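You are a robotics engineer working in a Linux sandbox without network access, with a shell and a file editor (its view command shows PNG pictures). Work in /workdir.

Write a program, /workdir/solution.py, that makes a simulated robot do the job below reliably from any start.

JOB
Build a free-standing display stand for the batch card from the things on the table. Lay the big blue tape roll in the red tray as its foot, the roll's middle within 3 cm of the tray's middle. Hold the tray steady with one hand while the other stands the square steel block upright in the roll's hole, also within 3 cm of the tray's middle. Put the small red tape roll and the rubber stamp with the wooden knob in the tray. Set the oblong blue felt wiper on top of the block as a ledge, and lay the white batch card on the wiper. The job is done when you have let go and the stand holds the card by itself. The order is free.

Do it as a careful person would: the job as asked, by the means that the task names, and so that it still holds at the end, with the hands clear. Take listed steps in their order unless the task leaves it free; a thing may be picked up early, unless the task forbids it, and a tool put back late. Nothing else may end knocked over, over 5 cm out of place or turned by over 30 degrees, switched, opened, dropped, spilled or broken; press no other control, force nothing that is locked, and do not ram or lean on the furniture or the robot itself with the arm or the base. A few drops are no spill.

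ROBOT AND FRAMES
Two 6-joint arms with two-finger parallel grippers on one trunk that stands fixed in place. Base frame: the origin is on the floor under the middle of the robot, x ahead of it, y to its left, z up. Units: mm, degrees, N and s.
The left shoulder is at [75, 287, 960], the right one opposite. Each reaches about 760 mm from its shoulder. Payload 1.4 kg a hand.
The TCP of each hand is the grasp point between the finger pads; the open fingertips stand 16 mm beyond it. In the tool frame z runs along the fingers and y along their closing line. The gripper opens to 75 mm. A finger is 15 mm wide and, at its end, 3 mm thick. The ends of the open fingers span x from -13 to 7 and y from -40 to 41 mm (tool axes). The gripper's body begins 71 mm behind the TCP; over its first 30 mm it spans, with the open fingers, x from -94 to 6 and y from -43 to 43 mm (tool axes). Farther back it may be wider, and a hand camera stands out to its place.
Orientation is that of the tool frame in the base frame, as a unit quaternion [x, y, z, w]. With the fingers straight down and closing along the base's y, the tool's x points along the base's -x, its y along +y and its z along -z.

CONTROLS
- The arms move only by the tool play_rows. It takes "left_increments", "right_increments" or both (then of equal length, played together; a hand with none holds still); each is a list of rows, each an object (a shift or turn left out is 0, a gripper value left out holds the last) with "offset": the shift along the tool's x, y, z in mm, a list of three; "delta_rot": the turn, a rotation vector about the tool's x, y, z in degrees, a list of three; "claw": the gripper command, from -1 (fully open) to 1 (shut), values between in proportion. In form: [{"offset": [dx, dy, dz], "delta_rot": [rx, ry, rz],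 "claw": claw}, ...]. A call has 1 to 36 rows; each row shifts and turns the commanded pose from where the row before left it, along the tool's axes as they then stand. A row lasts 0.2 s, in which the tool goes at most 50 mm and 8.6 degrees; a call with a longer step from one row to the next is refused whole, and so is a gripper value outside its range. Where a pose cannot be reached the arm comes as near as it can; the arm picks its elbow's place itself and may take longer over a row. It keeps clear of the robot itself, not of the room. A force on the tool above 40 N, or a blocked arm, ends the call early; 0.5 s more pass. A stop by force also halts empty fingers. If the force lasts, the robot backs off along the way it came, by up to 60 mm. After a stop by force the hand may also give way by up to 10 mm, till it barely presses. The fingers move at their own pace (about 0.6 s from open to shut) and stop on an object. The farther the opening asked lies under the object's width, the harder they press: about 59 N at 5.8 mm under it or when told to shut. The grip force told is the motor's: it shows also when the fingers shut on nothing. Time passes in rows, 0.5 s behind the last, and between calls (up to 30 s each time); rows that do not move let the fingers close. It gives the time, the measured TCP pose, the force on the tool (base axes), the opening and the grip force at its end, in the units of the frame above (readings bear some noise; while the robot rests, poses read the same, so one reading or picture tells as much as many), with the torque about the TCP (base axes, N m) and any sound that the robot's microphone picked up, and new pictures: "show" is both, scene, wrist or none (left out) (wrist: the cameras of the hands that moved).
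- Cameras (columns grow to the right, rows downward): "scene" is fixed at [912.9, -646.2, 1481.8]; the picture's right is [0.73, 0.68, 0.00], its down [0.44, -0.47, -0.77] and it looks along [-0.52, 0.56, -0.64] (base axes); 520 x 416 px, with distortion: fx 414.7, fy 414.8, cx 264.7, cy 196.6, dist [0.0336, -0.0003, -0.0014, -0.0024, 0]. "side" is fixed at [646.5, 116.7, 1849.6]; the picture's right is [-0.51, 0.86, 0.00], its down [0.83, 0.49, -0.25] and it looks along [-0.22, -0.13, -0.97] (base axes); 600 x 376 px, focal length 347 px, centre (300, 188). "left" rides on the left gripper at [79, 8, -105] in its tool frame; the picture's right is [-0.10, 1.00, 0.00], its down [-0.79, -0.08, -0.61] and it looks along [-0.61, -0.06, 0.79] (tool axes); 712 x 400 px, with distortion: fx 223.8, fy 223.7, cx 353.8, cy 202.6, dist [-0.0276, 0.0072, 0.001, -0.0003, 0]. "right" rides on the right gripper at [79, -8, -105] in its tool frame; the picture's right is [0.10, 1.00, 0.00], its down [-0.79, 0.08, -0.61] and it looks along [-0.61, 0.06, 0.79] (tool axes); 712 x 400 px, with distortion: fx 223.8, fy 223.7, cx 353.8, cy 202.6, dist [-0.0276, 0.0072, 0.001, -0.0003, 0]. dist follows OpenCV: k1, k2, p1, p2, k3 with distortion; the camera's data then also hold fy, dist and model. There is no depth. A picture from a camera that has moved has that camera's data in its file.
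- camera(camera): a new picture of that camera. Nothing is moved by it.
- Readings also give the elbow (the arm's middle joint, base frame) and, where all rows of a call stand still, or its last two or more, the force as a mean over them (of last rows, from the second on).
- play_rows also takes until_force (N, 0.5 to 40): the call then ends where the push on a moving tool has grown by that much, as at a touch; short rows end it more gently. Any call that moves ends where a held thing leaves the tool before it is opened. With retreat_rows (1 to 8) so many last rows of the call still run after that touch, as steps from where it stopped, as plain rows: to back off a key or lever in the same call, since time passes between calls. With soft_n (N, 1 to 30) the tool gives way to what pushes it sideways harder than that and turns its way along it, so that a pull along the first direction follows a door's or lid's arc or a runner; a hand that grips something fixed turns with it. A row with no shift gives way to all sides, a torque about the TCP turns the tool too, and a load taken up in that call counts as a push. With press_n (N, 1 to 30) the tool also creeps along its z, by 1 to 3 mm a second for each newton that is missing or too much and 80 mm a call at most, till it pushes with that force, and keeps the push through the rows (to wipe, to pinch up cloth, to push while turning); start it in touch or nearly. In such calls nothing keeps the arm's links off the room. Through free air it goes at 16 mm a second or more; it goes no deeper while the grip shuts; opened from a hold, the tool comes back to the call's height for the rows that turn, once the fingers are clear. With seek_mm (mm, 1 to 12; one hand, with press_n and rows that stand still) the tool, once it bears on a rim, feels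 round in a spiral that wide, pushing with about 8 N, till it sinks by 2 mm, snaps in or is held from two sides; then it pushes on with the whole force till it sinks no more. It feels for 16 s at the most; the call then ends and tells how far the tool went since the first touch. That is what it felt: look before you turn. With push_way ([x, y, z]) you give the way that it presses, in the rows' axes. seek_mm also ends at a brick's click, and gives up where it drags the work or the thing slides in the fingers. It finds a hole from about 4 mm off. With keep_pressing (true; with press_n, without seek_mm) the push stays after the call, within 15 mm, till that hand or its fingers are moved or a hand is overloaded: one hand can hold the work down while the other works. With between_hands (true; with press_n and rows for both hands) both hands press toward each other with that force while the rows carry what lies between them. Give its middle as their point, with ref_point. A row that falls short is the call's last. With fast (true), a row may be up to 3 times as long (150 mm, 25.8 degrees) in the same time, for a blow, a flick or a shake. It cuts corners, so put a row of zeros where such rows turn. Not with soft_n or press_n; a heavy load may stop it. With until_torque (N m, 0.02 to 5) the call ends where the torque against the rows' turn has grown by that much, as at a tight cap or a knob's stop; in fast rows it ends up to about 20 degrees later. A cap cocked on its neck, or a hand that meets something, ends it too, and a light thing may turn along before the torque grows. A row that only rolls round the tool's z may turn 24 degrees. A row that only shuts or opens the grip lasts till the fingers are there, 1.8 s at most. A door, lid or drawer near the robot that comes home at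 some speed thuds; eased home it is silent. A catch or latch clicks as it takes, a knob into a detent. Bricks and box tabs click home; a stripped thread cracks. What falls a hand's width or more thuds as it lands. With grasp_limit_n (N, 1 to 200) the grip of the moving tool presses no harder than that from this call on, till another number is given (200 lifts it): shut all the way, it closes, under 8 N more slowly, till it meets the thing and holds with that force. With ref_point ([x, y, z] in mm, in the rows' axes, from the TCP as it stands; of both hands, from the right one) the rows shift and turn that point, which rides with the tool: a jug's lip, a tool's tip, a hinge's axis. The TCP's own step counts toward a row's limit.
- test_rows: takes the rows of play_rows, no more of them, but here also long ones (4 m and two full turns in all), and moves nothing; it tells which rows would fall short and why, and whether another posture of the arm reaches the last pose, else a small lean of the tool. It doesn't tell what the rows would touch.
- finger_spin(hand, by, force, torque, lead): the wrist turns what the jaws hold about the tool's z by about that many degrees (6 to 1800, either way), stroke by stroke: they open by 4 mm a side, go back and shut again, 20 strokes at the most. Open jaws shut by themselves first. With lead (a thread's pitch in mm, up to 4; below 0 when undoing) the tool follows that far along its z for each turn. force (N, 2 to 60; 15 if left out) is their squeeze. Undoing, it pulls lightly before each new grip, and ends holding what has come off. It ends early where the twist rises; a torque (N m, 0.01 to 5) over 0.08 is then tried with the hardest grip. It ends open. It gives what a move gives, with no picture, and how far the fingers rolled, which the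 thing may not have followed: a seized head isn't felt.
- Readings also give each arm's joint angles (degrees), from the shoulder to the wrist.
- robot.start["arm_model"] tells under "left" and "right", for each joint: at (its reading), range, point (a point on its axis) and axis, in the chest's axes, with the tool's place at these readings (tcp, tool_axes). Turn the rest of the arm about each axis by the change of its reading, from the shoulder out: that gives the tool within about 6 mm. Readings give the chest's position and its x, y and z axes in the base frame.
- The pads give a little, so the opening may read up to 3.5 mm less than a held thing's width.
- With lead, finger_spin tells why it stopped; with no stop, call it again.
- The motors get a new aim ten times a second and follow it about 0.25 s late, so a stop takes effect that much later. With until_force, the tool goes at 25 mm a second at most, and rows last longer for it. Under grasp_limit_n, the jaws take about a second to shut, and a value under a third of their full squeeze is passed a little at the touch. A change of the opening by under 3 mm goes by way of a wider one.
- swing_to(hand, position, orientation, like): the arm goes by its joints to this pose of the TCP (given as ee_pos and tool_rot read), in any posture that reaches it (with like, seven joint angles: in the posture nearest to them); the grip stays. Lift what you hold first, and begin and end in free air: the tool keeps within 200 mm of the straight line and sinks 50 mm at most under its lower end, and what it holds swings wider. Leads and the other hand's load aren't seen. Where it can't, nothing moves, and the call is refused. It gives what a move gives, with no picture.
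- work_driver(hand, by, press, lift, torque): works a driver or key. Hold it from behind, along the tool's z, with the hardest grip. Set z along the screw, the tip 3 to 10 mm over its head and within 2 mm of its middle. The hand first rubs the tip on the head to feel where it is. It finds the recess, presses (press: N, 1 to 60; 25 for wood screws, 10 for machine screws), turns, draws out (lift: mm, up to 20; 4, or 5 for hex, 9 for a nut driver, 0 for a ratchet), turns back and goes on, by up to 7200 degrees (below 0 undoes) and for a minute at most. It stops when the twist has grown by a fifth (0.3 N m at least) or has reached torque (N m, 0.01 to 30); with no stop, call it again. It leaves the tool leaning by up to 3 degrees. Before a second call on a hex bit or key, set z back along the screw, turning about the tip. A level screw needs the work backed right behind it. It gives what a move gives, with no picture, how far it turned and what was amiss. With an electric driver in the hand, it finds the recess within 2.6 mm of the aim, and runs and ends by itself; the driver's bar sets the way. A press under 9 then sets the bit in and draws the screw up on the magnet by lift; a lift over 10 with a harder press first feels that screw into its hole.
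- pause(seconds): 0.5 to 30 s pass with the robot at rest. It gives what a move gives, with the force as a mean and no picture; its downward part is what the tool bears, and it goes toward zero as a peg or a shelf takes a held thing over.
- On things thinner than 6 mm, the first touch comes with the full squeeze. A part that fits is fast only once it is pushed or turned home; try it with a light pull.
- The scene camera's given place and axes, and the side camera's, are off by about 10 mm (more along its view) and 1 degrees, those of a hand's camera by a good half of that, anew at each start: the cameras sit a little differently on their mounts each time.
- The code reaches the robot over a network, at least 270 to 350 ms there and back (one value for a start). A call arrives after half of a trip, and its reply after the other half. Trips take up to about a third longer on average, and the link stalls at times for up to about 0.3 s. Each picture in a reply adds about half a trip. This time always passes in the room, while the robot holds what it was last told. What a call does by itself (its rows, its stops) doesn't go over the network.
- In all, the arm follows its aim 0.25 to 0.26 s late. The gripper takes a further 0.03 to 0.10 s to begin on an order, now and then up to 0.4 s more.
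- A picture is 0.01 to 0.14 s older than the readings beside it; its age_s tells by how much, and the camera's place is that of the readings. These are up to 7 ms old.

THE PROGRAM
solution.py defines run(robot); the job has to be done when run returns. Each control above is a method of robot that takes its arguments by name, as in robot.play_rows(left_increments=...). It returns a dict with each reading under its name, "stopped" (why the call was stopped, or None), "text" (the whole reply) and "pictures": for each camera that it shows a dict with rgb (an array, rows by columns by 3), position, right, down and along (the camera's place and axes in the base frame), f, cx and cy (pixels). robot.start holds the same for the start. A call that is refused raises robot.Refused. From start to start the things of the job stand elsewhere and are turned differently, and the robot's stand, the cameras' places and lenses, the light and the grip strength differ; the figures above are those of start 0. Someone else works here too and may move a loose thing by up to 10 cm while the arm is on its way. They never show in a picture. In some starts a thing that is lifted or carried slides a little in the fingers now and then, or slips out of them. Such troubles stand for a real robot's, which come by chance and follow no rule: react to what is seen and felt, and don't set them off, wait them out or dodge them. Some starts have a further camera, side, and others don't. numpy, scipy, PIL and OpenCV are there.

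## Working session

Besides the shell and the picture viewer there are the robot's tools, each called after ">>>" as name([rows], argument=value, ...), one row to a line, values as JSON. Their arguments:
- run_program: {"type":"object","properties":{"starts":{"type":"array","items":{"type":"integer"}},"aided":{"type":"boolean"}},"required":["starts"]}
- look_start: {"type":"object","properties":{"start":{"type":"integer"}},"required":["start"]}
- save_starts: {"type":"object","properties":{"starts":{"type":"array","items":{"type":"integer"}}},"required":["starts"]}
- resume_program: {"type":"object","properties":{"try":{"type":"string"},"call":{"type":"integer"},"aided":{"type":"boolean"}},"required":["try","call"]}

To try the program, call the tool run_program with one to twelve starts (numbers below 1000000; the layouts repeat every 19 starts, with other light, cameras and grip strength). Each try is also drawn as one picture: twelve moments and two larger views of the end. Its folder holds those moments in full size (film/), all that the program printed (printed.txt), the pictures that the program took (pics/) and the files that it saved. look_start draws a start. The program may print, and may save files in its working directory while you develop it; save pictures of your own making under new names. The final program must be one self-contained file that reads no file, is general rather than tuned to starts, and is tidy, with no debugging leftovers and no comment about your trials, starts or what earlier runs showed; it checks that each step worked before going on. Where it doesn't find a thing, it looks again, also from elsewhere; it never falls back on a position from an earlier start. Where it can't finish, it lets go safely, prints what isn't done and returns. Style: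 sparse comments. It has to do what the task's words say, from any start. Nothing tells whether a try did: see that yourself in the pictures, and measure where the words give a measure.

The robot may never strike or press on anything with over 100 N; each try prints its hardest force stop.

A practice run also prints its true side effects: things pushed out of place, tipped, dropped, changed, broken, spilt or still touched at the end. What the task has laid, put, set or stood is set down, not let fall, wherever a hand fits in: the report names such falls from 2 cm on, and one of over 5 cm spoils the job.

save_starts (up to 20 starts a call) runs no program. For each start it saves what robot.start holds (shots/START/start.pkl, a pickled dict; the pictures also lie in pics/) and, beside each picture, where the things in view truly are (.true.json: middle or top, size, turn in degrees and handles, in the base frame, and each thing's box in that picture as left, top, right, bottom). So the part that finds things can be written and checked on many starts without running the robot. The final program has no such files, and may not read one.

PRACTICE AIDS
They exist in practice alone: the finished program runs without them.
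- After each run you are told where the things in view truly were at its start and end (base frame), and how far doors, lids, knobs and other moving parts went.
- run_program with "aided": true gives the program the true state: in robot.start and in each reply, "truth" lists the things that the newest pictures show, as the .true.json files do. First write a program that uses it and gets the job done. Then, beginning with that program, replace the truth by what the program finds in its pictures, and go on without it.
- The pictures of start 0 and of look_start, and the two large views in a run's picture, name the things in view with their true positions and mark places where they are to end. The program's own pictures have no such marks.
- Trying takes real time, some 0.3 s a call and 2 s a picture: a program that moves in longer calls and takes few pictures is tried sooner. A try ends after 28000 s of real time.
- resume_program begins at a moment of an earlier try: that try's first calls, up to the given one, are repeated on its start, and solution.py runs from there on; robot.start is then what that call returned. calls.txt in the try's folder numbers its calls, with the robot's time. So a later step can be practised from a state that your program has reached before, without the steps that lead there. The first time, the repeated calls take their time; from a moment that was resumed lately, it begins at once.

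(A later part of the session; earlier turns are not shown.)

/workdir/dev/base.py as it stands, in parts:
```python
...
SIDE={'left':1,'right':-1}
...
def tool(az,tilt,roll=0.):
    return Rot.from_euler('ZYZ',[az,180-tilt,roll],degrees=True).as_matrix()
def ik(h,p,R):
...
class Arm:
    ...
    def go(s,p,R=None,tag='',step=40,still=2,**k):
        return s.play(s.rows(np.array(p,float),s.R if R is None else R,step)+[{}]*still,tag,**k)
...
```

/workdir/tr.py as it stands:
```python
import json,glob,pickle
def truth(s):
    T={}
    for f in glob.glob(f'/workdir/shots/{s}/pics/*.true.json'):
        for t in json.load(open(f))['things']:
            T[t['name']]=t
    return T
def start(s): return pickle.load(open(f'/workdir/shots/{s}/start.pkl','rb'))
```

```bash
cd /workdir; ls runs/003_start0 runs/003_start0/pics | head -70 | tr '\n' ' '; head -16 runs/003_start0/printed.txt | cut -c1-150; python3 -c "
import pickle,cv2,numpy as np
L=pickle.load(open('runs/003_start0/log.pkl','rb'))
print(L[1]['truth'])
for h in ('left','right'):
    ims=[r['pictures'][h]['rgb'][:,:,::-1] for r in L[1:] if r['hand']==h and r.get('pictures')][:9]
    cv2.imwrite(f'v/{h}.png',np.vstack([np.hstack(ims[i:i+3]) for i in range(0,9,3)]))
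"
```

```text
runs/003_start0: calls.txt film film.png log.pkl pics printed.txt solution.py  runs/003_start0/pics: 000_left.json 000_left.png 000_right.json 000_right.png 000_scene.json 000_scene.png 000_side.json 000_side.png 001_left.json 001_left.png 002_left.json 002_left.png 005_left.json 005_left.png 006_left.json 006_left.png 009_left.json 009_left.png 010_left.json 010_left.png 013_left.json 013_left.png 014_left.json 014_left.png 017_left.json 017_left.png 017_scene.json 017_scene.png 018_left.json 018_left.png 022_right.json 022_right.png 023_right.json 023_right.png 026_right.json 026_right.png 027_right.json 027_right.png 030_right.json 030_right.png 031_right.json 031_right.png 034_right.json 034_right.png 036_right.json 036_right.png 038_right.json 038_right.png 038_scene.json 038_scene.png 039_right.json 039_right.png height gauge block hi left t 2.7 cmd [531.2 231.3 960. ] err [-4.4  0.1  0.8] rot [0.1 0.2 0.4] F [-5.3, 0.8, -1.9] gap 74.8 0.0 q [8.5, 22.2, 0.0, 86
height gauge block lo left t 4.5 cmd [559.6 227.1 912. ] err [-3.8 -0.5  0.2] rot [0.2 0.5 0.4] F [-10.3, 1.9, -1.0] gap 74.8 0.2 q [8.5, 30.6, 0.0, 8
height gauge block hi2 left t 6.3 cmd [531.2 231.3 960. ] err [ 3.7 -0.5 -2.4] rot [ 0.2 -0.2  0.4] F [3.2, -0.6, 0.9] gap 74.8 0.2 q [8.4, 23.7, 0.0,
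insulating tape hi left t 8.4 cmd [586.9 353.2 960. ] err [0.2 0.4 2.6] rot [ 0.2 -0.6 -0.2] F [-5.8, -0.3, -2.0] gap 74.8 0.0 q [-5.8, 35.6, 0.0, 66.
insulating tape lo left t 10.4 cmd [615.5 356.1 880. ] err [-0.3  0.4  5.1] rot [ 0.2 -0.1 -0.2] F [-1.6, -0.2, 1.1] gap 74.8 0.0 q [-5.8, 45.0, 0.0, 
insulating tape hi2 left t 12.4 cmd [586.9 353.2 960. ] err [ 1.4 -0.2 -9.3] rot [ 0.1  0.8 -0.1] F [1.0, 0.8, -1.3] gap 74.8 0.1 q [-5.7, 37.3, 0.0, 
batch card hi left t 14.8 cmd [402.7 291.4 960. ] err [ 0.9  1.  -1. ] rot [ 0.   0.3 -0.1] F [1.6, 1.0, 0.4] gap 74.8 0.0 q [1.1, -5.6, 0.0, 118.8, 3
batch card lo left t 16.8 cmd [431.3 290.7 880. ] err [0.6 0.4 4.1] rot [-0.1 -0.5 -0.3] F [-0.1, 1.5, 2.9] gap 74.8 0.1 q [1.3, 5.4, 0.0, 126.1, 13.0
batch card hi2 left t 18.9 cmd [402.7 291.4 960. ] err [-0.9  0.2 -5.2] rot [-0.1  0.4 -0.3] F [0.0, -0.8, -1.7] gap 74.8 0.0 q [1.3, -5.7, 0.0, 119.8
reject tray hi left t 21.6 cmd [510.3  41.6 960. ] err [-0.1  1.3  3.4] rot [-0.4 -0.3  0.4] F [-2.2, 1.2, -0.5] gap 74.8 0.1 q [29.7, 32.7, 0.0, 70.5
reject tray lo left t 23.6 cmd [535.1  27.3 880. ] err [0.4 0.6 8.4] rot [-0.4 -0.3  0.4] F [-1.3, 0.9, 0.6] gap 74.8 0.1 q [29.8, 41.9, 0.0, 72.5, 30
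reject tray hi2 left t 25.7 cmd [510.3  41.6 960. ] err [ 0.   1.2 -8.4] rot [0.3 0.7 0.2] F [-0.5, 0.1, -1.6] gap 74.8 0.0 q [29.7, 34.0, 0.0, 70.6, 
time: 21.6
left_ee_pos: [510.2, 42.9, 963.4]
left_tool_rot: [0.242, 0.921, -0.079, 0.294]
left_force: [-2.2, 1.2, -0.5]
[{'name': 'masking tape', 'centre': [611.0, -241.0, 792.0], 'size': [112.0, 112.0, 25.0], 'yaw': -179.0, 'tilt': 0, 'foot_top_z': [780.0, 805.0]}, {'name': 'reject tray', 'centre': [560.0, 13.0, 805.0], 'size': [330.0, 200.0, 50.0], 'yaw': -82.0, 'tilt': 0, 'foot_top_z': [780.0, 830.0]}, {'name': 'height gauge block', 'centre': [588.0, 223.0, 825.0], 'size': [40.0, 40.0, 91.0], 'yaw': 178.0, 'tilt': 0, 'foot_top_z': [780.0, 871.0]}, {'name': 'insulating tape', 'centre': [644.0, 359.0, 789.0], 'size': [62.0, 62.0, 19.0], 'yaw': -70.0, 'tilt': 0, 'foot_top_z': [780.0, 799.0]}, {'name': 'rubber stamp', 'centre': [483.0, -458.0, 819.0], 'size': [62.0, 32.0, 78.0], 'yaw': -151.0, 'tilt': 0, 'foot_top_z': [780.0, 858.0], 'handles': [[483.0, -458.0, 841.0]]}, {'name': 'felt wiper', 'centre': [423.0, -301.0, 801.0], 'size': [100.0, 50.0, 42.0], 'yaw': -92.0, 'tilt': 0, 'foot_top_z': [780.0, 822.0]}, {'name': 'batch card', 'centre': [460.0, 290.0, 811.0], 'size': [127.0, 76.0, 2.0], 'yaw': -90.0, 'tilt': 0, 'foot_top_z': [810.0, 812.0]}, {'name': 'thermal paste tub', 'centre': [460.0, 290.0, 795.0], 'size': [86.0, 86.0, 30.0], 'yaw': -90.0, 'tilt': 0, 'foot_top_z': [780.0, 810.0]}, {'name': 'main switch', 'centre': [475.0, -707.0, 852.0], 'handles': [[475.0, -707.0, 859.0]], 'moves': 'turns', 'axis': [0.0, 0.0, -1.0], 'pivot': [475.0, -707.0, 840.0], 'now': 0.0, 'shut_open': [-90.0, 0.0]}, {'name': 'feed start button', 'centre': [450.0, -780.0, 847.0], 'handles': [[450.0, -780.0, 853.0]], 'moves': 'slides', 'axis':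 [0.0, 0.0, -1.0], 'now': -0.0, 'shut_open': [0.0, 5.0]}, {'name': 'stack pusher', 'centre': [938.0, 251.0, 899.0], 'handles': [[880.0, 258.0, 952.0]], 'moves': 'slides', 'axis': [0.0, -1.0, 0.0], 'now': 0.0, 'shut_open': [90.0, -500.0]}, {'name': 'feed stop button', 'centre': [450.0, -840.0, 847.0], 'handles': [[450.0, -840.0, 853.0]], 'moves': 'slides', 'axis': [0.0, 0.0, -1.0], 'now': -0.0, 'shut_open': [0.0, 5.0]}]
```

View /workdir/v/left.png

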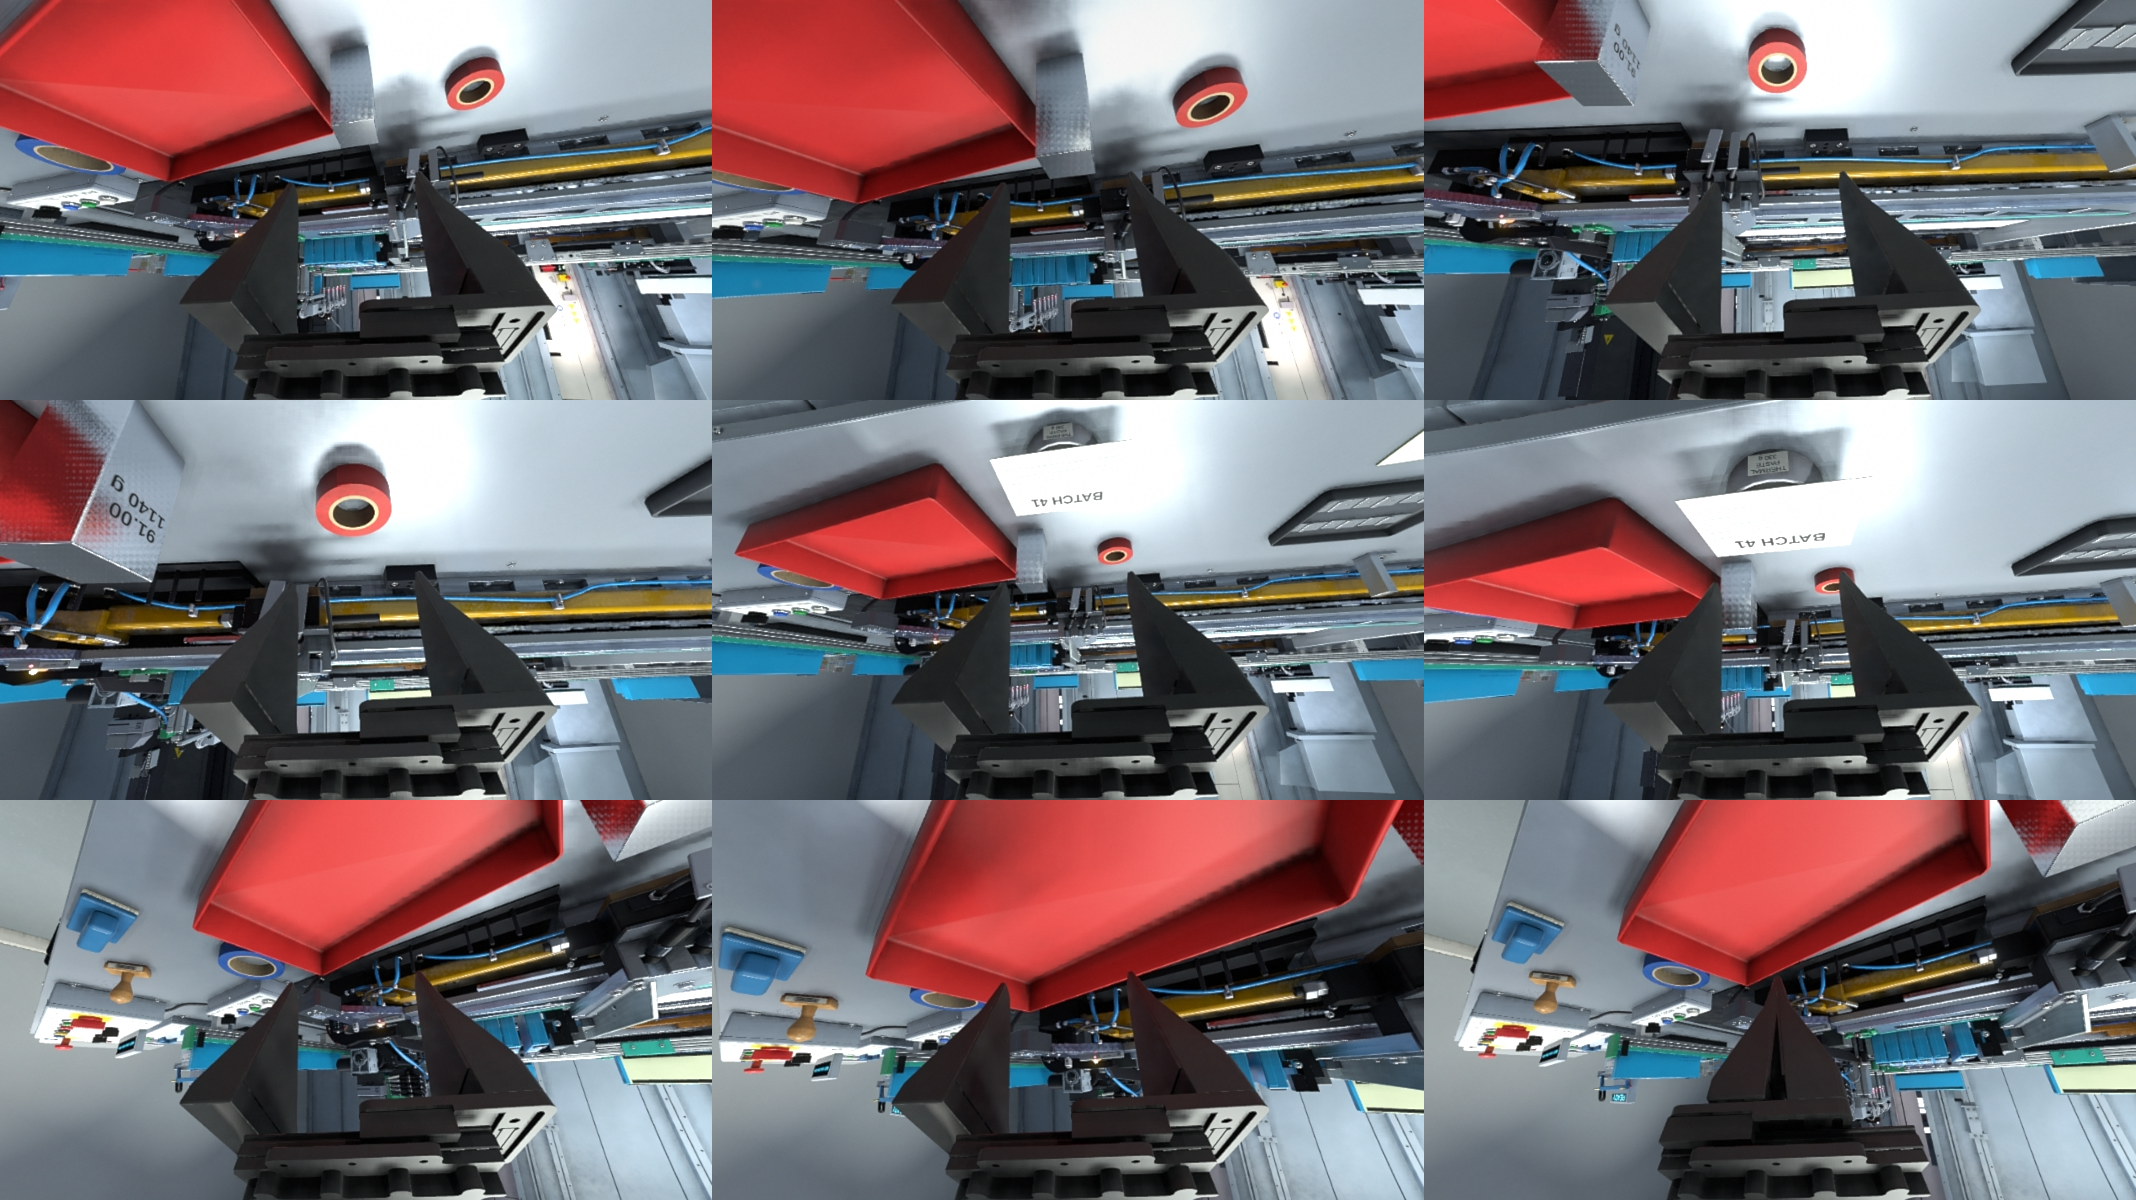

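View /workdir/v/right.png

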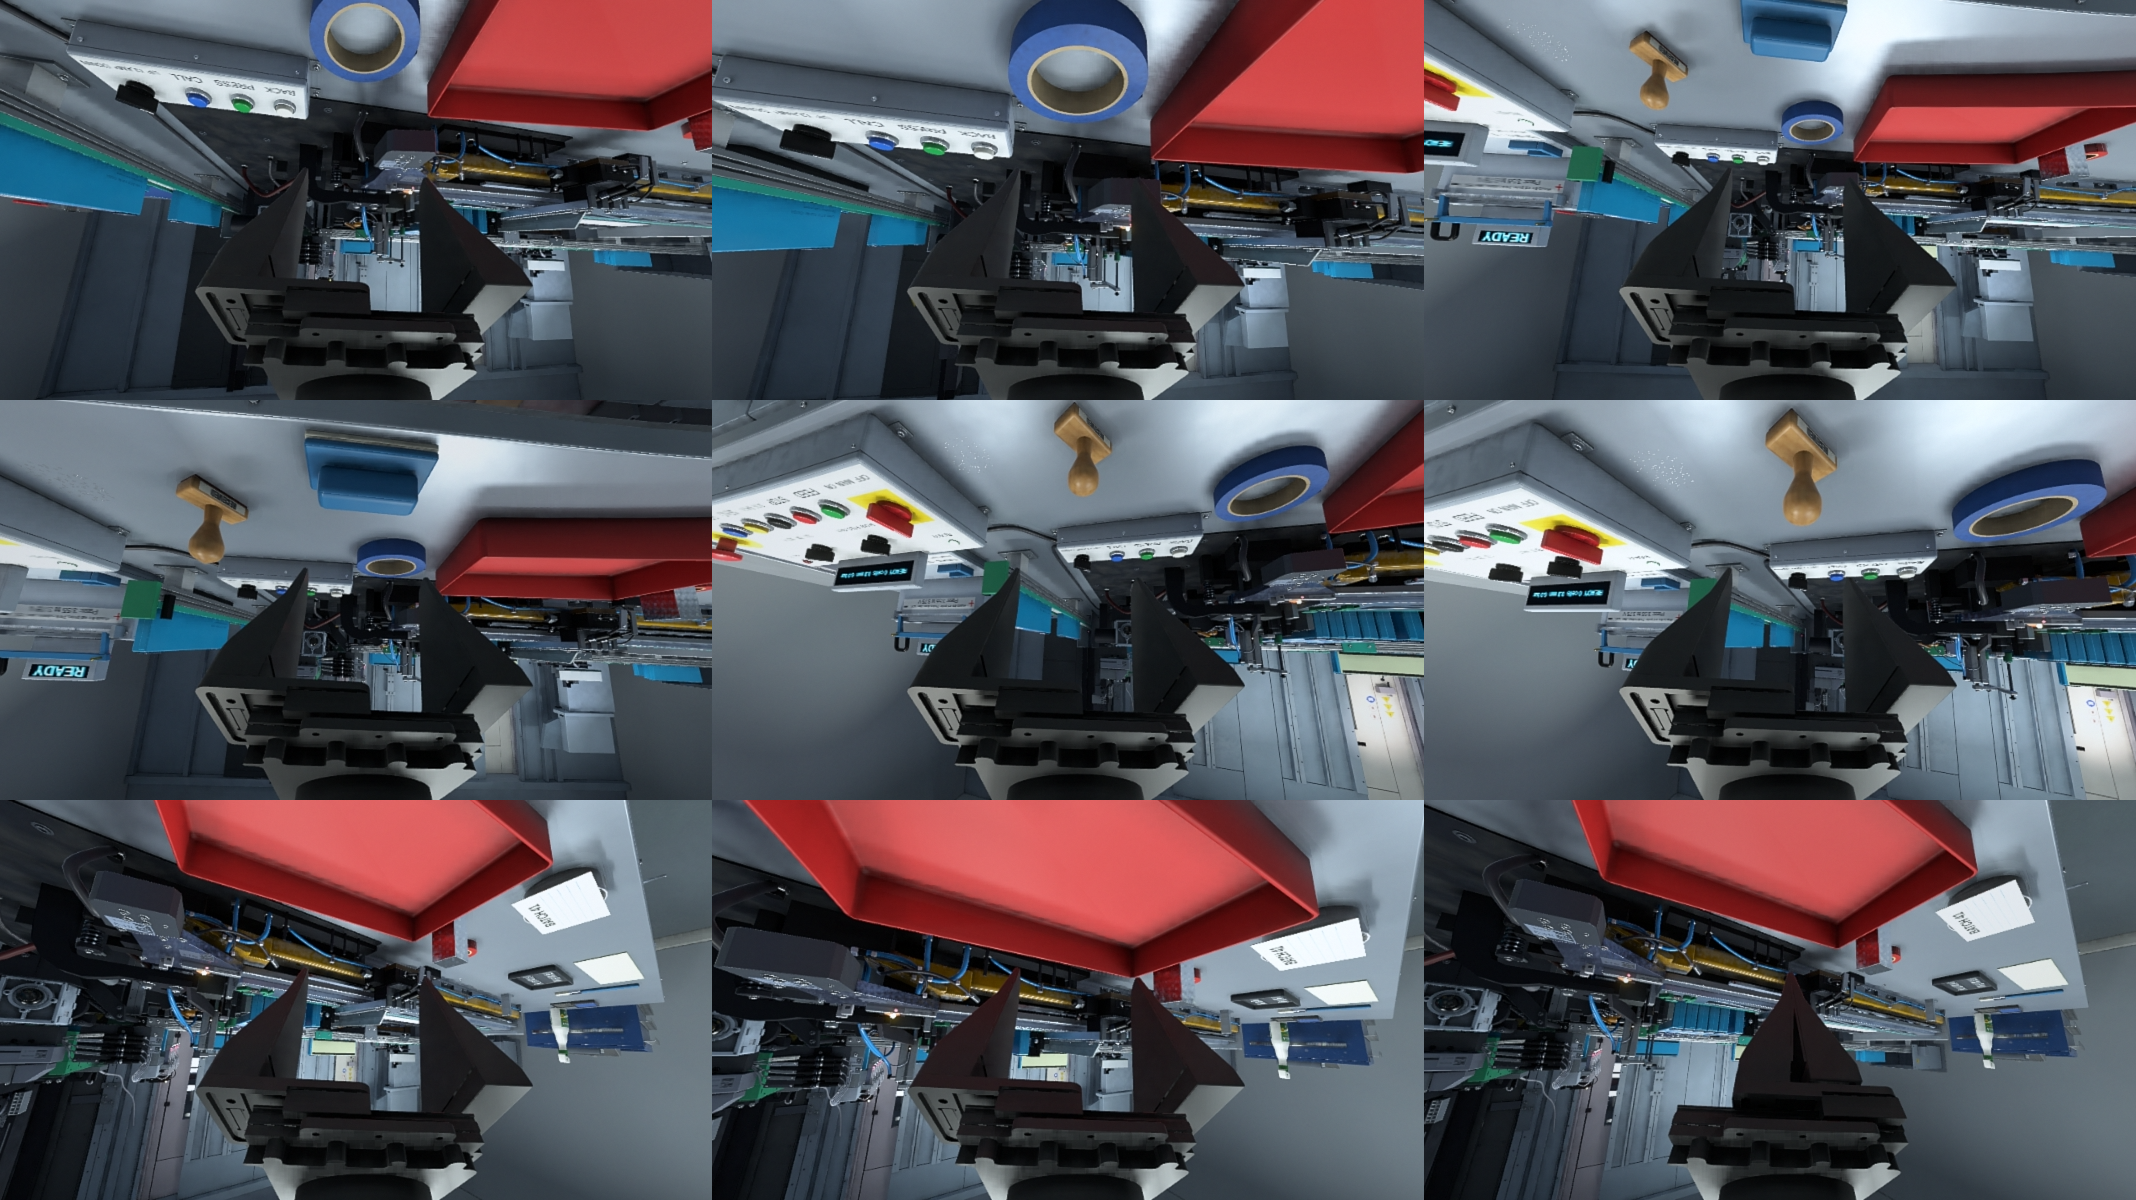

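```bash
cd /workdir && python3 -c "
import pickle,cv2,numpy as np
L=pickle.load(open('runs/003_start0/log.pkl','rb'))
P={(r['hand'],r['tag']):r['pictures'][r['hand']]['rgb'][:,:,::-1] for r in L[1:] if r.get('pictures')}
def cr(k,x,y,w=160,h=130): return cv2.resize(P[k][y:y+h,x:x+w][::-1,::-1],(480,390),interpolation=cv2.INTER_CUBIC)
a=[cr(('right','felt wiper lo'),290,10),cr(('left','reject tray lo'),0,115),cr(('right','rubber stamp lo'),300,0),cr(('left','batch card lo'),250,10,210,170),cr(('left','insulating tape lo'),275,25),cr(('left','shut'),275,150)]
cv2.imwrite('v/a.png',np.vstack([np.hstack(a[:3]),np.hstack(a[3:])]))
"
```

```text
(no output)
```

View /workdir/v/a.png

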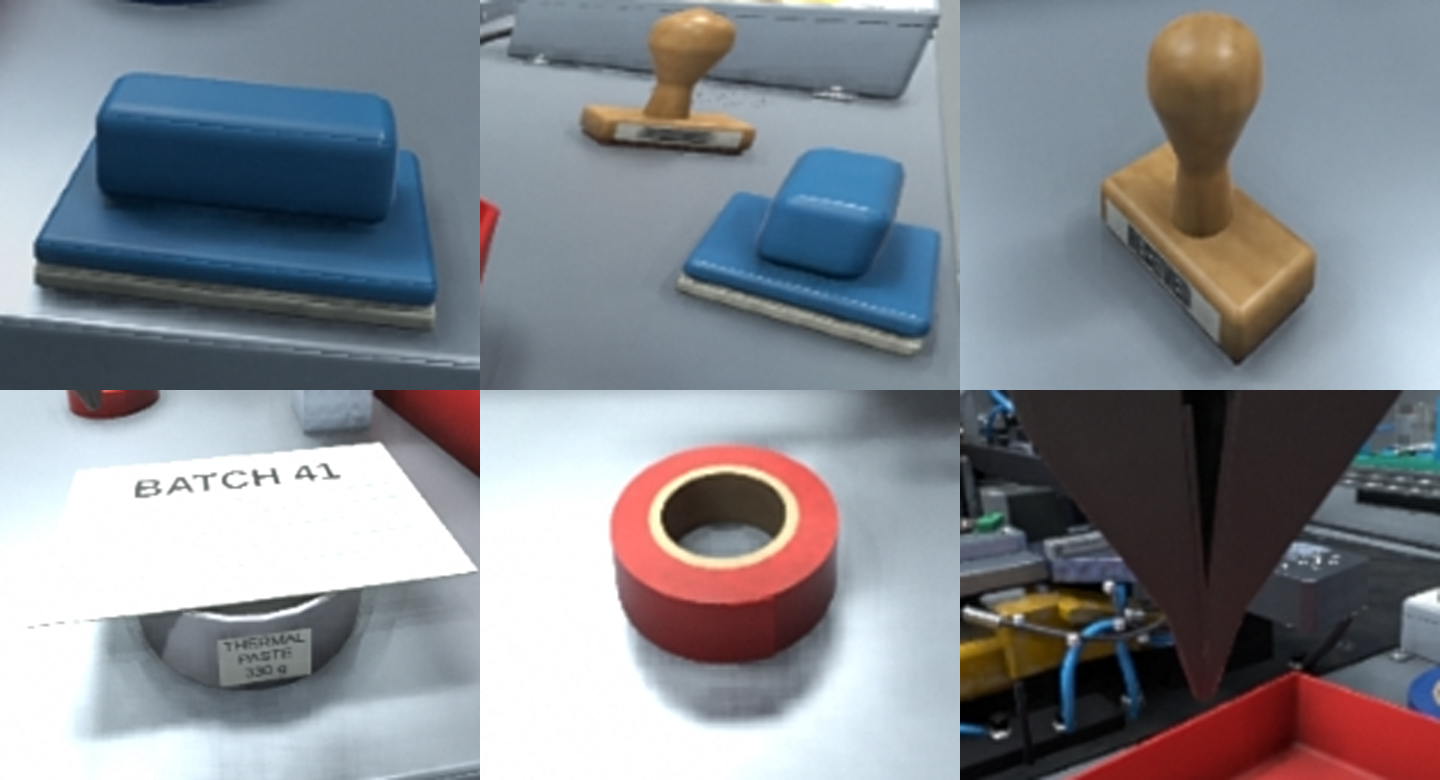

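```bash
cd /workdir && cat > dev/vis0.py <<'E'
import numpy as np, cv2
from scipy.spatial import ConvexHull
from scipy.spatial.transform import Rotation as Rot
from scipy.optimize import least_squares
np.set_printoptions(precision=1,suppress=True,linewidth=200)
def rv(v): return cv2.Rodrigues(np.asarray(v,float))[0]
def logr(R): return Rot.from_matrix(R).as_rotvec()
def rz(d): return rv([0,0,np.radians(d)])
class Solid:
    def __init__(s,pts):
        s.pts=pts=np.asarray(pts,float); H=ConvexHull(pts); eq=H.equations
        s.planes=np.unique(eq.round(5),axis=0)
        E=[]
        for i,(tri,nb) in enumerate(zip(H.simplices,H.neighbors)):
            for k,j in enumerate(nb):
                if j>i and eq[i,:3]@eq[j,:3]<0.99999: E.append((*np.delete(tri,k),i,j))
        E=np.array(E); s.a,s.b,s.f1,s.f2=pts[E[:,0]],pts[E[:,1]],eq[E[:,2]],eq[E[:,3]]
        s.mid=pts.mean(0)
    def hides(s,eye,P,grow=0.):
        e=s.planes[:,:3]@eye+s.planes[:,3]-grow; d=(P-eye)@s.planes[:,:3].T
        t=-e/np.where(abs(d)<1e-9,1e-9,d)
        return np.maximum(np.where(d<0,t,0).max(1),0)<np.minimum(np.where(d>=0,t,1).min(1),1)
def box(l,w,z0,z1,r=0,re=0):
    if not r: return Solid([[x*l/2,y*w/2,z] for x in(-1,1) for y in(-1,1) for z in(z0,z1)])
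    P=[]
    prof=[(r,z0)]+[(r-re+re*np.cos(b),z1-re+re*np.sin(b)) for b in (np.linspace(0,np.pi/2,4) if re else [0])]
    for x in(-1,1):
        for y in(-1,1):
            for a in np.linspace(0,np.pi/2,4):
                for q,z in prof: P.append([x*(l/2-r+q*np.cos(a)),y*(w/2-r+q*np.sin(a)),z])
    return Solid(P)
def lathe(prof,n=40):
    a=np.arange(n)*2*np.pi/n
    return Solid([[r*np.cos(t),r*np.sin(t),z] for r,z in prof for t in a])
class View:
    def __init__(s,pic):
        s.rgb=pic['rgb']; s.img=s.rgb.astype(np.float32)
        s.f=np.array([pic['f'],pic.get('fy',pic['f'])]); s.c=np.array([pic['cx'],pic['cy']])
        s.dist=np.array(pic.get('dist',np.zeros(5)),float)
        s.R=Rot.from_matrix(np.array([pic['right'],pic['down'],pic['along']]).T).as_matrix(); s.t=np.array(pic['position'],float)
        s.R0,s.t0=s.R.copy(),s.t.copy()
    def pix(s,C):
        z=np.maximum(C[:,2],1.); x=np.clip(C[:,0]/z,-3,3); y=np.clip(C[:,1]/z,-3,3); r=x*x+y*y; k1,k2,p1,p2,k3=s.dist
        g=1+r*(k1+r*(k2+r*k3))
        return np.stack([x*g+2*p1*x*y+p2*(r+2*x*x),y*g+p1*(r+2*y*y)+2*p2*x*y],1)*s.f+s.c+s.off
    off=0.
    def project(s,P): return s.pix((np.atleast_2d(P)-s.t)@s.R)
    def sample(s,px,img=None):
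        px=px.astype(np.float32)
        return cv2.remap(s.img if img is None else img,px[...,0],px[...,1],cv2.INTER_LINEAR,borderMode=cv2.BORDER_REPLICATE)
HUE={'tray':(358,16,.35),'red':(2,16,.35),'blue':(224,12,.42),'wiper':(206,10,.45),'stamp':(30,16,.3)}
def likeness(name,rgb):
    hsv=cv2.cvtColor(rgb/255,cv2.COLOR_RGB2HSV); h,w,sat=HUE[name]
    dh=abs((hsv[...,0]-h+180)%360-180)
    return np.clip((w*1.6-dh)/(w*.6),0,1)*np.clip((hsv[...,1]-sat+.08)/.16,0,1)*np.clip((hsv[...,2]-.08)/.08,0,1)
DIM=dict(tr=4,bc=41,rc=19.5,wz0=6,wz1=16,wl=76,ww=26,wr=5,sz0=4,sz1=20,kr=16,wL=100,wW=50,wH=42,tL=330,tW=200,tH=50,bR=56,rR=31)
def shapes(D=DIM):
    k=D['kr']
    return {'tray':[box(D['tL'],D['tW'],0,D['tH'],D['tr'])],'blue':[lathe([(D['bR'],0),(D['bR'],25)])],'red':[lathe([(D['rR'],0),(D['rR'],19)])],
     'wiper':[box(D['wL'],D['wW'],D['wz0'],D['wz1'],3,2.5),box(D['wl'],D['ww'],D['wz1']-1,D['wH'],D['wr'],D['wr']-.3)],
     'stamp':[box(62,32,D['sz0'],D['sz1'],3,2.5),lathe([(8,19),(7,42)],12),lathe([(7,42)]+[(k*np.cos(b),78-k+k*np.sin(b)) for b in np.radians([-25,0,20,40,60,80])],20)],
     'block':[box(40,40,0,91)],'card':[box(127,76,0,1.5)],'tub':[lathe([(43,0),(43,30)])]}
NAMES={'reject tray':'tray','masking tape':'blue','insulating tape':'red','felt wiper':'wiper','rubber stamp':'stamp','height gauge block':'block','batch card':'card','thermal paste tub':'tub'}
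def poses(truth): return {NAMES[t['name']]:(rz(t['yaw']),np.array([*t['centre'][:2],t['foot_top_z'][0]])) for t in truth if t['name'] in NAMES}
def contour(v,name,P,S,D=DIM,step=4):
    R,t=P[name]; eye=R.T@(v.t-t); X=[];T=[];I=[]
    for s in S[name]:
        u1=s.f1[:,:3]@eye+s.f1[:,3]>0; u2=s.f2[:,:3]@eye+s.f2[:,3]>0
        k=(u1|u2) if name=='block' else u1!=u2
        a,b=s.a[k],s.b[k]
        n=np.clip(np.linalg.norm(v.project(a@R.T+t)-v.project(b@R.T+t),axis=1)/step,0,80); cum=np.r_[0,np.cumsum(n)]
        u=np.arange(.5,cum[-1]); i=np.searchsorted(cum,u)-1
        x=a[i]+(b-a)[i]*((u-cum[i])/n[i])[:,None]
        ok=np.ones(len(x),bool)
        for o in S[name]:
            if o is not s: ok&=~o.hides(eye,x,.5)
        X.append(x[ok]);T.append((b-a)[i][ok]);I.append(s.mid-x[ok])
    if name in('blue','red'):
        r,h=(D['bc'],25) if name=='blue' else (D['rc'],19)
        a=np.arange(32)*np.pi/16; o=np.stack([np.cos(a),np.sin(a),0*a],1)
        X.append(o*r+[0,0,h]);T.append(np.cross(o,[0,0,1]));I.append(o)
    X,T,I=map(np.concatenate,(X,T,I)); W=X@R.T+t
    if not len(X): return X,X[:,:2],X[:,:2]
    px=v.project(W); d=v.project(W+T@R.T*1e-3)-px; n=d[:,::-1]*[1,-1]; n/=np.linalg.norm(n,axis=1)[:,None]+1e-12
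    n*=-np.sign(((v.project(W+I@R.T*1e-3)-px)*n).sum(1))[:,None]
    h,w=v.rgb.shape[:2]
    ok=(px[:,0]>3)&(px[:,0]<w-4)&(px[:,1]>3)&(px[:,1]<h-4)&((W-v.t)@v.R[:,2]>15)
    for m,(R2,t2) in P.items():
        if m!=name:
            for o in S[m]: ok&=~o.hides(R2.T@(v.t-t2),(W-t2)@R2,0)
    return X[ok],px[ok],n[ok]
def match(v,name,px,n,reach):
    u=np.arange(-reach-3,reach+3.01,.5); prof=v.sample(px[:,None]+n[:,None]*u[None,:,None])
    g=np.linalg.norm(prof[:,7:-5]-prof[:,5:-7],axis=2)
    if name in HUE:
        c=likeness(name,prof); w=np.clip((c[:,:-12]+c[:,2:-10])/2-(c[:,12:]+c[:,10:-2])/2,0,1); sc=np.sqrt(g)*w; thr=1.5
    else: sc=np.sqrt(g); thr=3
    uu=u[6:-6]; pk=np.zeros_like(g,bool); pk[:,1:-1]=(g[:,1:-1]>=g[:,2:])&(g[:,1:-1]>g[:,:-2]); sc=sc*pk
    k=np.clip((sc*np.exp(-.5*(uu/reach)**2)).argmax(1),1,len(uu)-2); i=np.arange(len(k))
    a,b,c=g[i,k-1],g[i,k],g[i,k+1]
    return uu[k]+np.clip(.25*(c-a)/(2*b-a-c+1e-6),-.3,.3), sc[i,k]>thr
def fitcam(v,P,S,names,reaches=(25,16,10,6,4,3,3),D=DIM):
    for reach in reaches:
        W=[];Q=[];N=[]
        for m in names:
            if m not in P or (m not in HUE and reach>4): continue
            X,px,n=contour(v,m,P,S,D)
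            if len(X)<4: continue
            d,ok=match(v,m,px,n,reach); W.append((X@P[m][0].T+P[m][1])[ok]);Q.append((px+n*d[:,None])[ok]);N.append(n[ok])
        W,Q,N=map(np.concatenate,(W,Q,N))
        def res(x):
            v.R=rv(np.radians(x[:3]))@v.R0; v.t=v.t0+x[3:]
            r=((v.project(W)-Q)*N).sum(1); c=max(reach/5,.6)
            return np.r_[np.sign(r)*c*np.sqrt(np.log1p((r/c)**2)),x[:3]/4*c,x[3:]/12*c]
        x=least_squares(res,np.r_[np.degrees(logr(v.R@v.R0.T)),v.t-v.t0]).x; r=res(x)
    return x,np.median(abs(r)),len(r)
def draw(v,P,S,z=2):
    im=cv2.resize(v.rgb[:,:,::-1],None,fx=z,fy=z,interpolation=cv2.INTER_CUBIC)
    for m in P:
        for p in contour(v,m,P,S)[1]: cv2.circle(im,tuple(int(round((a+.5)*z-.5)) for a in p),1,(0,255,0),-1)
    return im
E
cat > dev/e1.py <<'E'
import sys,pickle; sys.path.insert(0,'dev')
from vis0 import *
for d in sys.argv[1:]:
  L=pickle.load(open(d+'/log.pkl','rb')); S=shapes(); ims=[]; P=poses(L[0]['truth']); print(d)
  for r in L:
    if r.get('truth'): P.update(poses(r['truth']))
    for c,pic in (r.get('pictures') or {}).items():
        v=View(pic); x,e,n=fitcam(v,P,S,['tray','blue','red','wiper','stamp','block','card'])
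        s=f"{c:5s} {r.get('tag','')[-14:]:14s} e {e:.2f} n {n} "
        if c in('left','right'):
            p=np.array(r[c+'_ee_pos']); R=Rot.from_quat(r[c+'_tool_rot']).as_matrix()
            dp=v.t+v.R@v.R0.T@(p-v.t0)-p
            s+=f"rot {x[:3]} toolrot {R.T@x[:3]} tcp {dp} tool {R.T@dp}  q {np.delete(r[c+'_joint angles'],2).round().astype(int)}"
        else: s+=str(x)
        print(s); ims.append(draw(v,P,S,1))
  ims=[i for i in ims if i.shape[1]==712]
  cv2.imwrite('v/a.png',np.vstack([np.hstack([ims[3],ims[7]]),np.hstack([ims[15],ims[17]])]))
E
python3 dev/e1.py runs/003_start0
```

```text
runs/003_start0
scene                e 0.38 n 340 [ 0.1 -0.8 -0.  -1.1  6.4 16.8]
right                e 0.49 n 243 rot [-3.2 -6.3 -1.6] toolrot [ 3.2 -6.3  1.6] tcp [ -5.9 -23.5   9.7] tool [  5.8 -23.6  -9.4]  q [-34   6  89  85  91 -34]
left                 e 0.38 n 217 rot [-0.6  0.6  0.1] toolrot [ 0.6  0.6 -0.1] tcp [ 1.9  4.6 -5.2] tool [-1.9  4.7  5.2]  q [40 10 84 86 90 40]
side                 e 0.33 n 309 [ 0.2  0.4 -0.4 -5.8  0.4  1.1]
left  gauge block hi e 0.44 n 378 rot [-0.8  0.9 -0.7] toolrot [1.1 0.8 0. ] tcp [ 1.1  0.2 -1. ] tool [-0.3  0.4  1.4]  q [ 8 22 86 37 90  0]
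left  gauge block lo e 0.38 n 372 rot [-0.8  0.6 -0.7] toolrot [1.2 0.5 0.1] tcp [ 0.7  0.6 -2. ] tool [0.7 0.7 2. ]  q [ 8 31 85 30 90  0]
left  lating tape hi e 0.44 n 196 rot [0.8 2.5 1.4] toolrot [-1.6  2.4 -0.6] tcp [ 7.8 -8.2 -0.6] tool [-5.3 -9.   4.6]  q [-6 36 66 43 90  0]
left  lating tape lo e 0.31 n 272 rot [-1.9  1.  -1.4] toolrot [2.2 1.2 0.1] tcp [ 3.5  0.9 -2.7] tool [-1.3  0.5  4.3]  q [-6 45 68 32 90  0]
left  batch card hi  e 0.30 n 379 rot [-1.1  0.4 -0.6] toolrot [ 1.3  0.4 -0.1] tcp [ 0.3  1.4 -2.3] tool [1.1 1.4 2.1]  q [  1  -6 119  32  90   0]
left  batch card lo  e 0.31 n 371 rot [-1.1  0.4 -0.7] toolrot [ 1.3  0.4 -0.1] tcp [ 1.7  1.3 -2.4] tool [0.  1.4 2.9]  q [  1   5 126  13  90   0]
left  reject tray hi e 0.44 n 379 rot [ 0.3  0.7 -0.3] toolrot [0.2 0.8 0.2] tcp [-0.3 -0.6 -2.9] tool [ 1.7 -0.6  2.3]  q [30 33 70 41 90  0]
left  reject tray lo e 0.36 n 345 rot [ 0.3  1.7 -0.4] toolrot [ 0.7  1.6 -0. ] tcp [ 2.7  0.8 -2.2] tool [-0.3  2.   2.9]  q [30 42 72 30 90  0]
scene shut           e 0.39 n 340 [ 0.1 -0.8 -0.  -1.9  6.3 17.1]
left  shut           e 0.48 n 412 rot [ 0.2  1.4 -0.3] toolrot [ 0.6  1.3 -0. ] tcp [ 1.6  0.  -2.9] tool [0.5 0.8 3.2]  q [30 34 71 41 90  0]
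left  half           e 0.48 n 412 rot [ 0.3  1.3 -0.4] toolrot [0.6 1.3 0.1] tcp [ 1.4 -0.1 -2.9] tool [0.6 0.6 3.1]  q [30 34 71 41 90  0]
right asking tape hi e 0.35 n 223 rot [ 2.4 -7.  -1.1] toolrot [-0.6 -7.3  1.8] tcp [-6.1 -8.5 17.8] tool [ -4.6  -7.8 -18.6]  q [ 6 27 79 39 90  0]
right asking tape lo e 0.30 n 257 rot [ 1.6 -7.6 -1.8] toolrot [ 0.5 -7.8  1.9] tcp [-8.2 -6.6 18.8] tool [ -3.8  -5.6 -20.5]  q [ 6 37 82 26 90  0]
right felt wiper hi  e 0.55 n 88 rot [ 1.   4.4 -1.1] toolrot [-0.2  4.4  1.5] tcp [-14.5   4.3  18.5] tool [  1.1   4.2 -23.5]  q [  0 -14 126  33  90   0]
right felt wiper lo  e 0.42 n 392 rot [ 1.  -7.5 -0.8] toolrot [-0.4 -7.5  1.3] tcp [-7.5 -8.2 19.4] tool [ -5.1  -8.3 -20.1]  q [  0  -2 134  13  90   0]
right ubber stamp hi e 0.13 n 47 rot [ 1.  -0.9  4.5] toolrot [-3.6 -0.5 -3. ] tcp [ -3.  -15.    0.5] tool [ -2.2 -15.1   0.8]  q [-21   5 108  33  90   0]
right ubber stamp lo e 0.33 n 43 rot [ 3.9 -2.2  4.4] toolrot [-6.1 -0.7 -1. ] tcp [ -7.6 -17.7 -11.8] tool [  7.8 -19.2   9. ]  q [-21  14 111  20  90   0]
right reject tray hi e 0.34 n 271 rot [ 4.4 -6.1 -1.2] toolrot [ 0.3 -7.5  1.2] tcp [-11.8   1.   18.4] tool [ -2.9   7.  -20.5]  q [32 36 66 43 90  0]
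right reject tray lo e 0.29 n 294 rot [ 4.4 -5.4 -0.9] toolrot [-0.2 -6.9  1.3] tcp [-8.4 -0.6 18. ] tool [ -4.4   3.8 -19. ]  q [32 45 67 32 90  0]
scene shut           e 0.40 n 341 [ 0.1 -0.8 -0.  -1.   6.6 17.2]
right shut           e 0.33 n 278 rot [ 4.3 -6.1 -1.1] toolrot [ 0.2 -7.4  1.2] tcp [-11.1   1.   17.6] tool [ -2.6   6.6 -19.5]  q [32 37 65 44 90  0]
right half           e 0.36 n 276 rot [ 4.3 -6.  -1.1] toolrot [ 0.2 -7.4  1.2] tcp [-11.    1.   17.6] tool [ -2.6   6.6 -19.5]  q [32 37 65 44 90  0]
```

View /workdir/v/a.png

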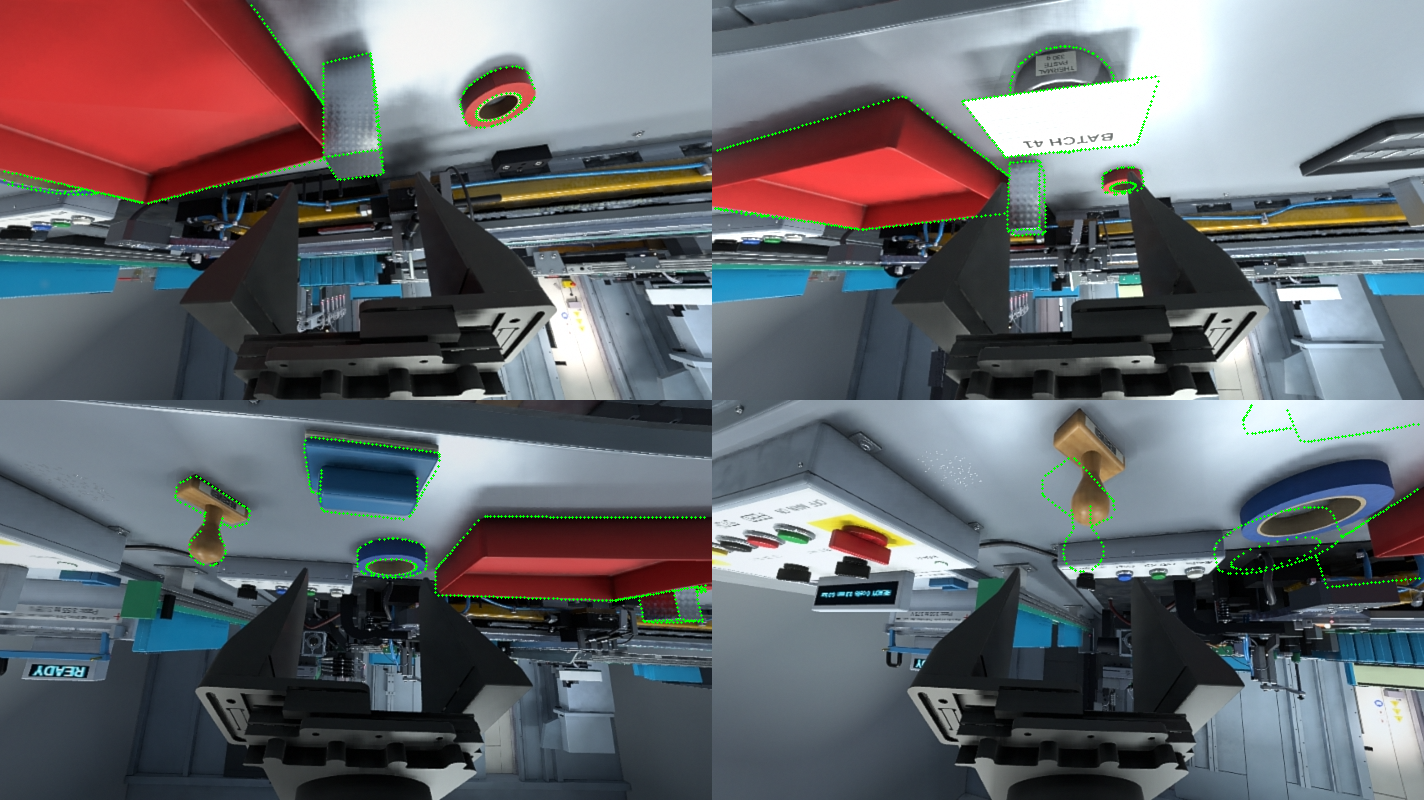

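```bash
cd /workdir && cat dev/base.py > solution.py; cat >> solution.py <<'E'
def main(robot):
    T={t['name']:t for t in robot.start['truth']}
    rng=np.random.default_rng(1)
    lo=np.array([-140,-60,-1,25,-80,15,-110]); hi=np.array([160,100,1,165,84,165,110])
    for h in ('left','right'):
        A=Arm(robot,h); s=SIDE[h]; p0,R0=A.p.copy(),A.R.copy(); n=0
        x0=T['batch card']['centre'][0]
        while n<16:
            p=np.array([rng.uniform(x0-80,x0+130),rng.uniform(0,380)*s-50,rng.uniform(950,1020)])
            az=np.degrees(np.arctan2(p[1]-300*s,p[0]-60))
            R=tool(az+rng.uniform(-45,45),rng.uniform(-5,35),rng.uniform(-100,100) if n%2 else 0)
            q,d=ik(h,p,R)
            if (q<lo).any() or (q>hi).any() or abs(q[6]-ik(h,A.p,A.R)[0][6])>130: continue
            A.go(p,R,str(n),show='wrist',still=3); n+=1
        A.go(p0*[1,0,1]+[40,300*s,0],R0,'home')
E
python3 -c "
from tr import *
import cv2,numpy as np
from scipy.spatial.transform import Rotation as Rot
np.set_printoptions(precision=2,suppress=True,linewidth=200)
rows=[]
for h in ('left','right'):
  ims=[]
  for s in range(38):
    d=start(s); pic=d['pictures'][h]; R=Rot.from_quat(d[h+'_tool_rot']).as_matrix()
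    if s<4: print(h,R.T@(pic['position']-d[h+'_ee_pos']),R.T@pic['along']*100,R.T@pic['right']*100)
    ims.append(pic['rgb'][:,:,::-1].astype(float))
  rows.append(np.mean(ims,0))
cv2.imwrite('v/a.png',np.hstack(rows)*1.5)
"
```

```text
left [  79.13    7.55 -104.85] [-60.93  -5.84  79.08] [-9.74 99.52 -0.14]
left [  79.32    7.8  -104.87] [-60.96  -6.01  79.04] [-9.87 99.51 -0.05]
left [  79.41    7.5  -105.12] [-60.79  -6.08  79.16] [-9.82 99.51  0.08]
left [  79.1     7.87 -104.75] [-61.07  -5.78  78.97] [-9.57 99.55 -0.12]
right [  78.97   -8.12 -104.51] [-61.02   6.07  79.  ] [ 9.84 99.52 -0.05]
right [  79.37   -8.23 -104.59] [-61.08   5.97  78.95] [ 9.66 99.53 -0.07]
right [  79.05   -8.42 -104.48] [-60.85   5.96  79.13] [ 9.83 99.52  0.08]
right [  79.09   -7.3  -104.65] [-60.93   6.03  79.07] [ 9.87 99.51  0.  ][ WARN:0@0.937] global loadsave.cpp:1063 imwrite_ Unsupported depth image for selected encoder is fallbacked to CV_8U.
```

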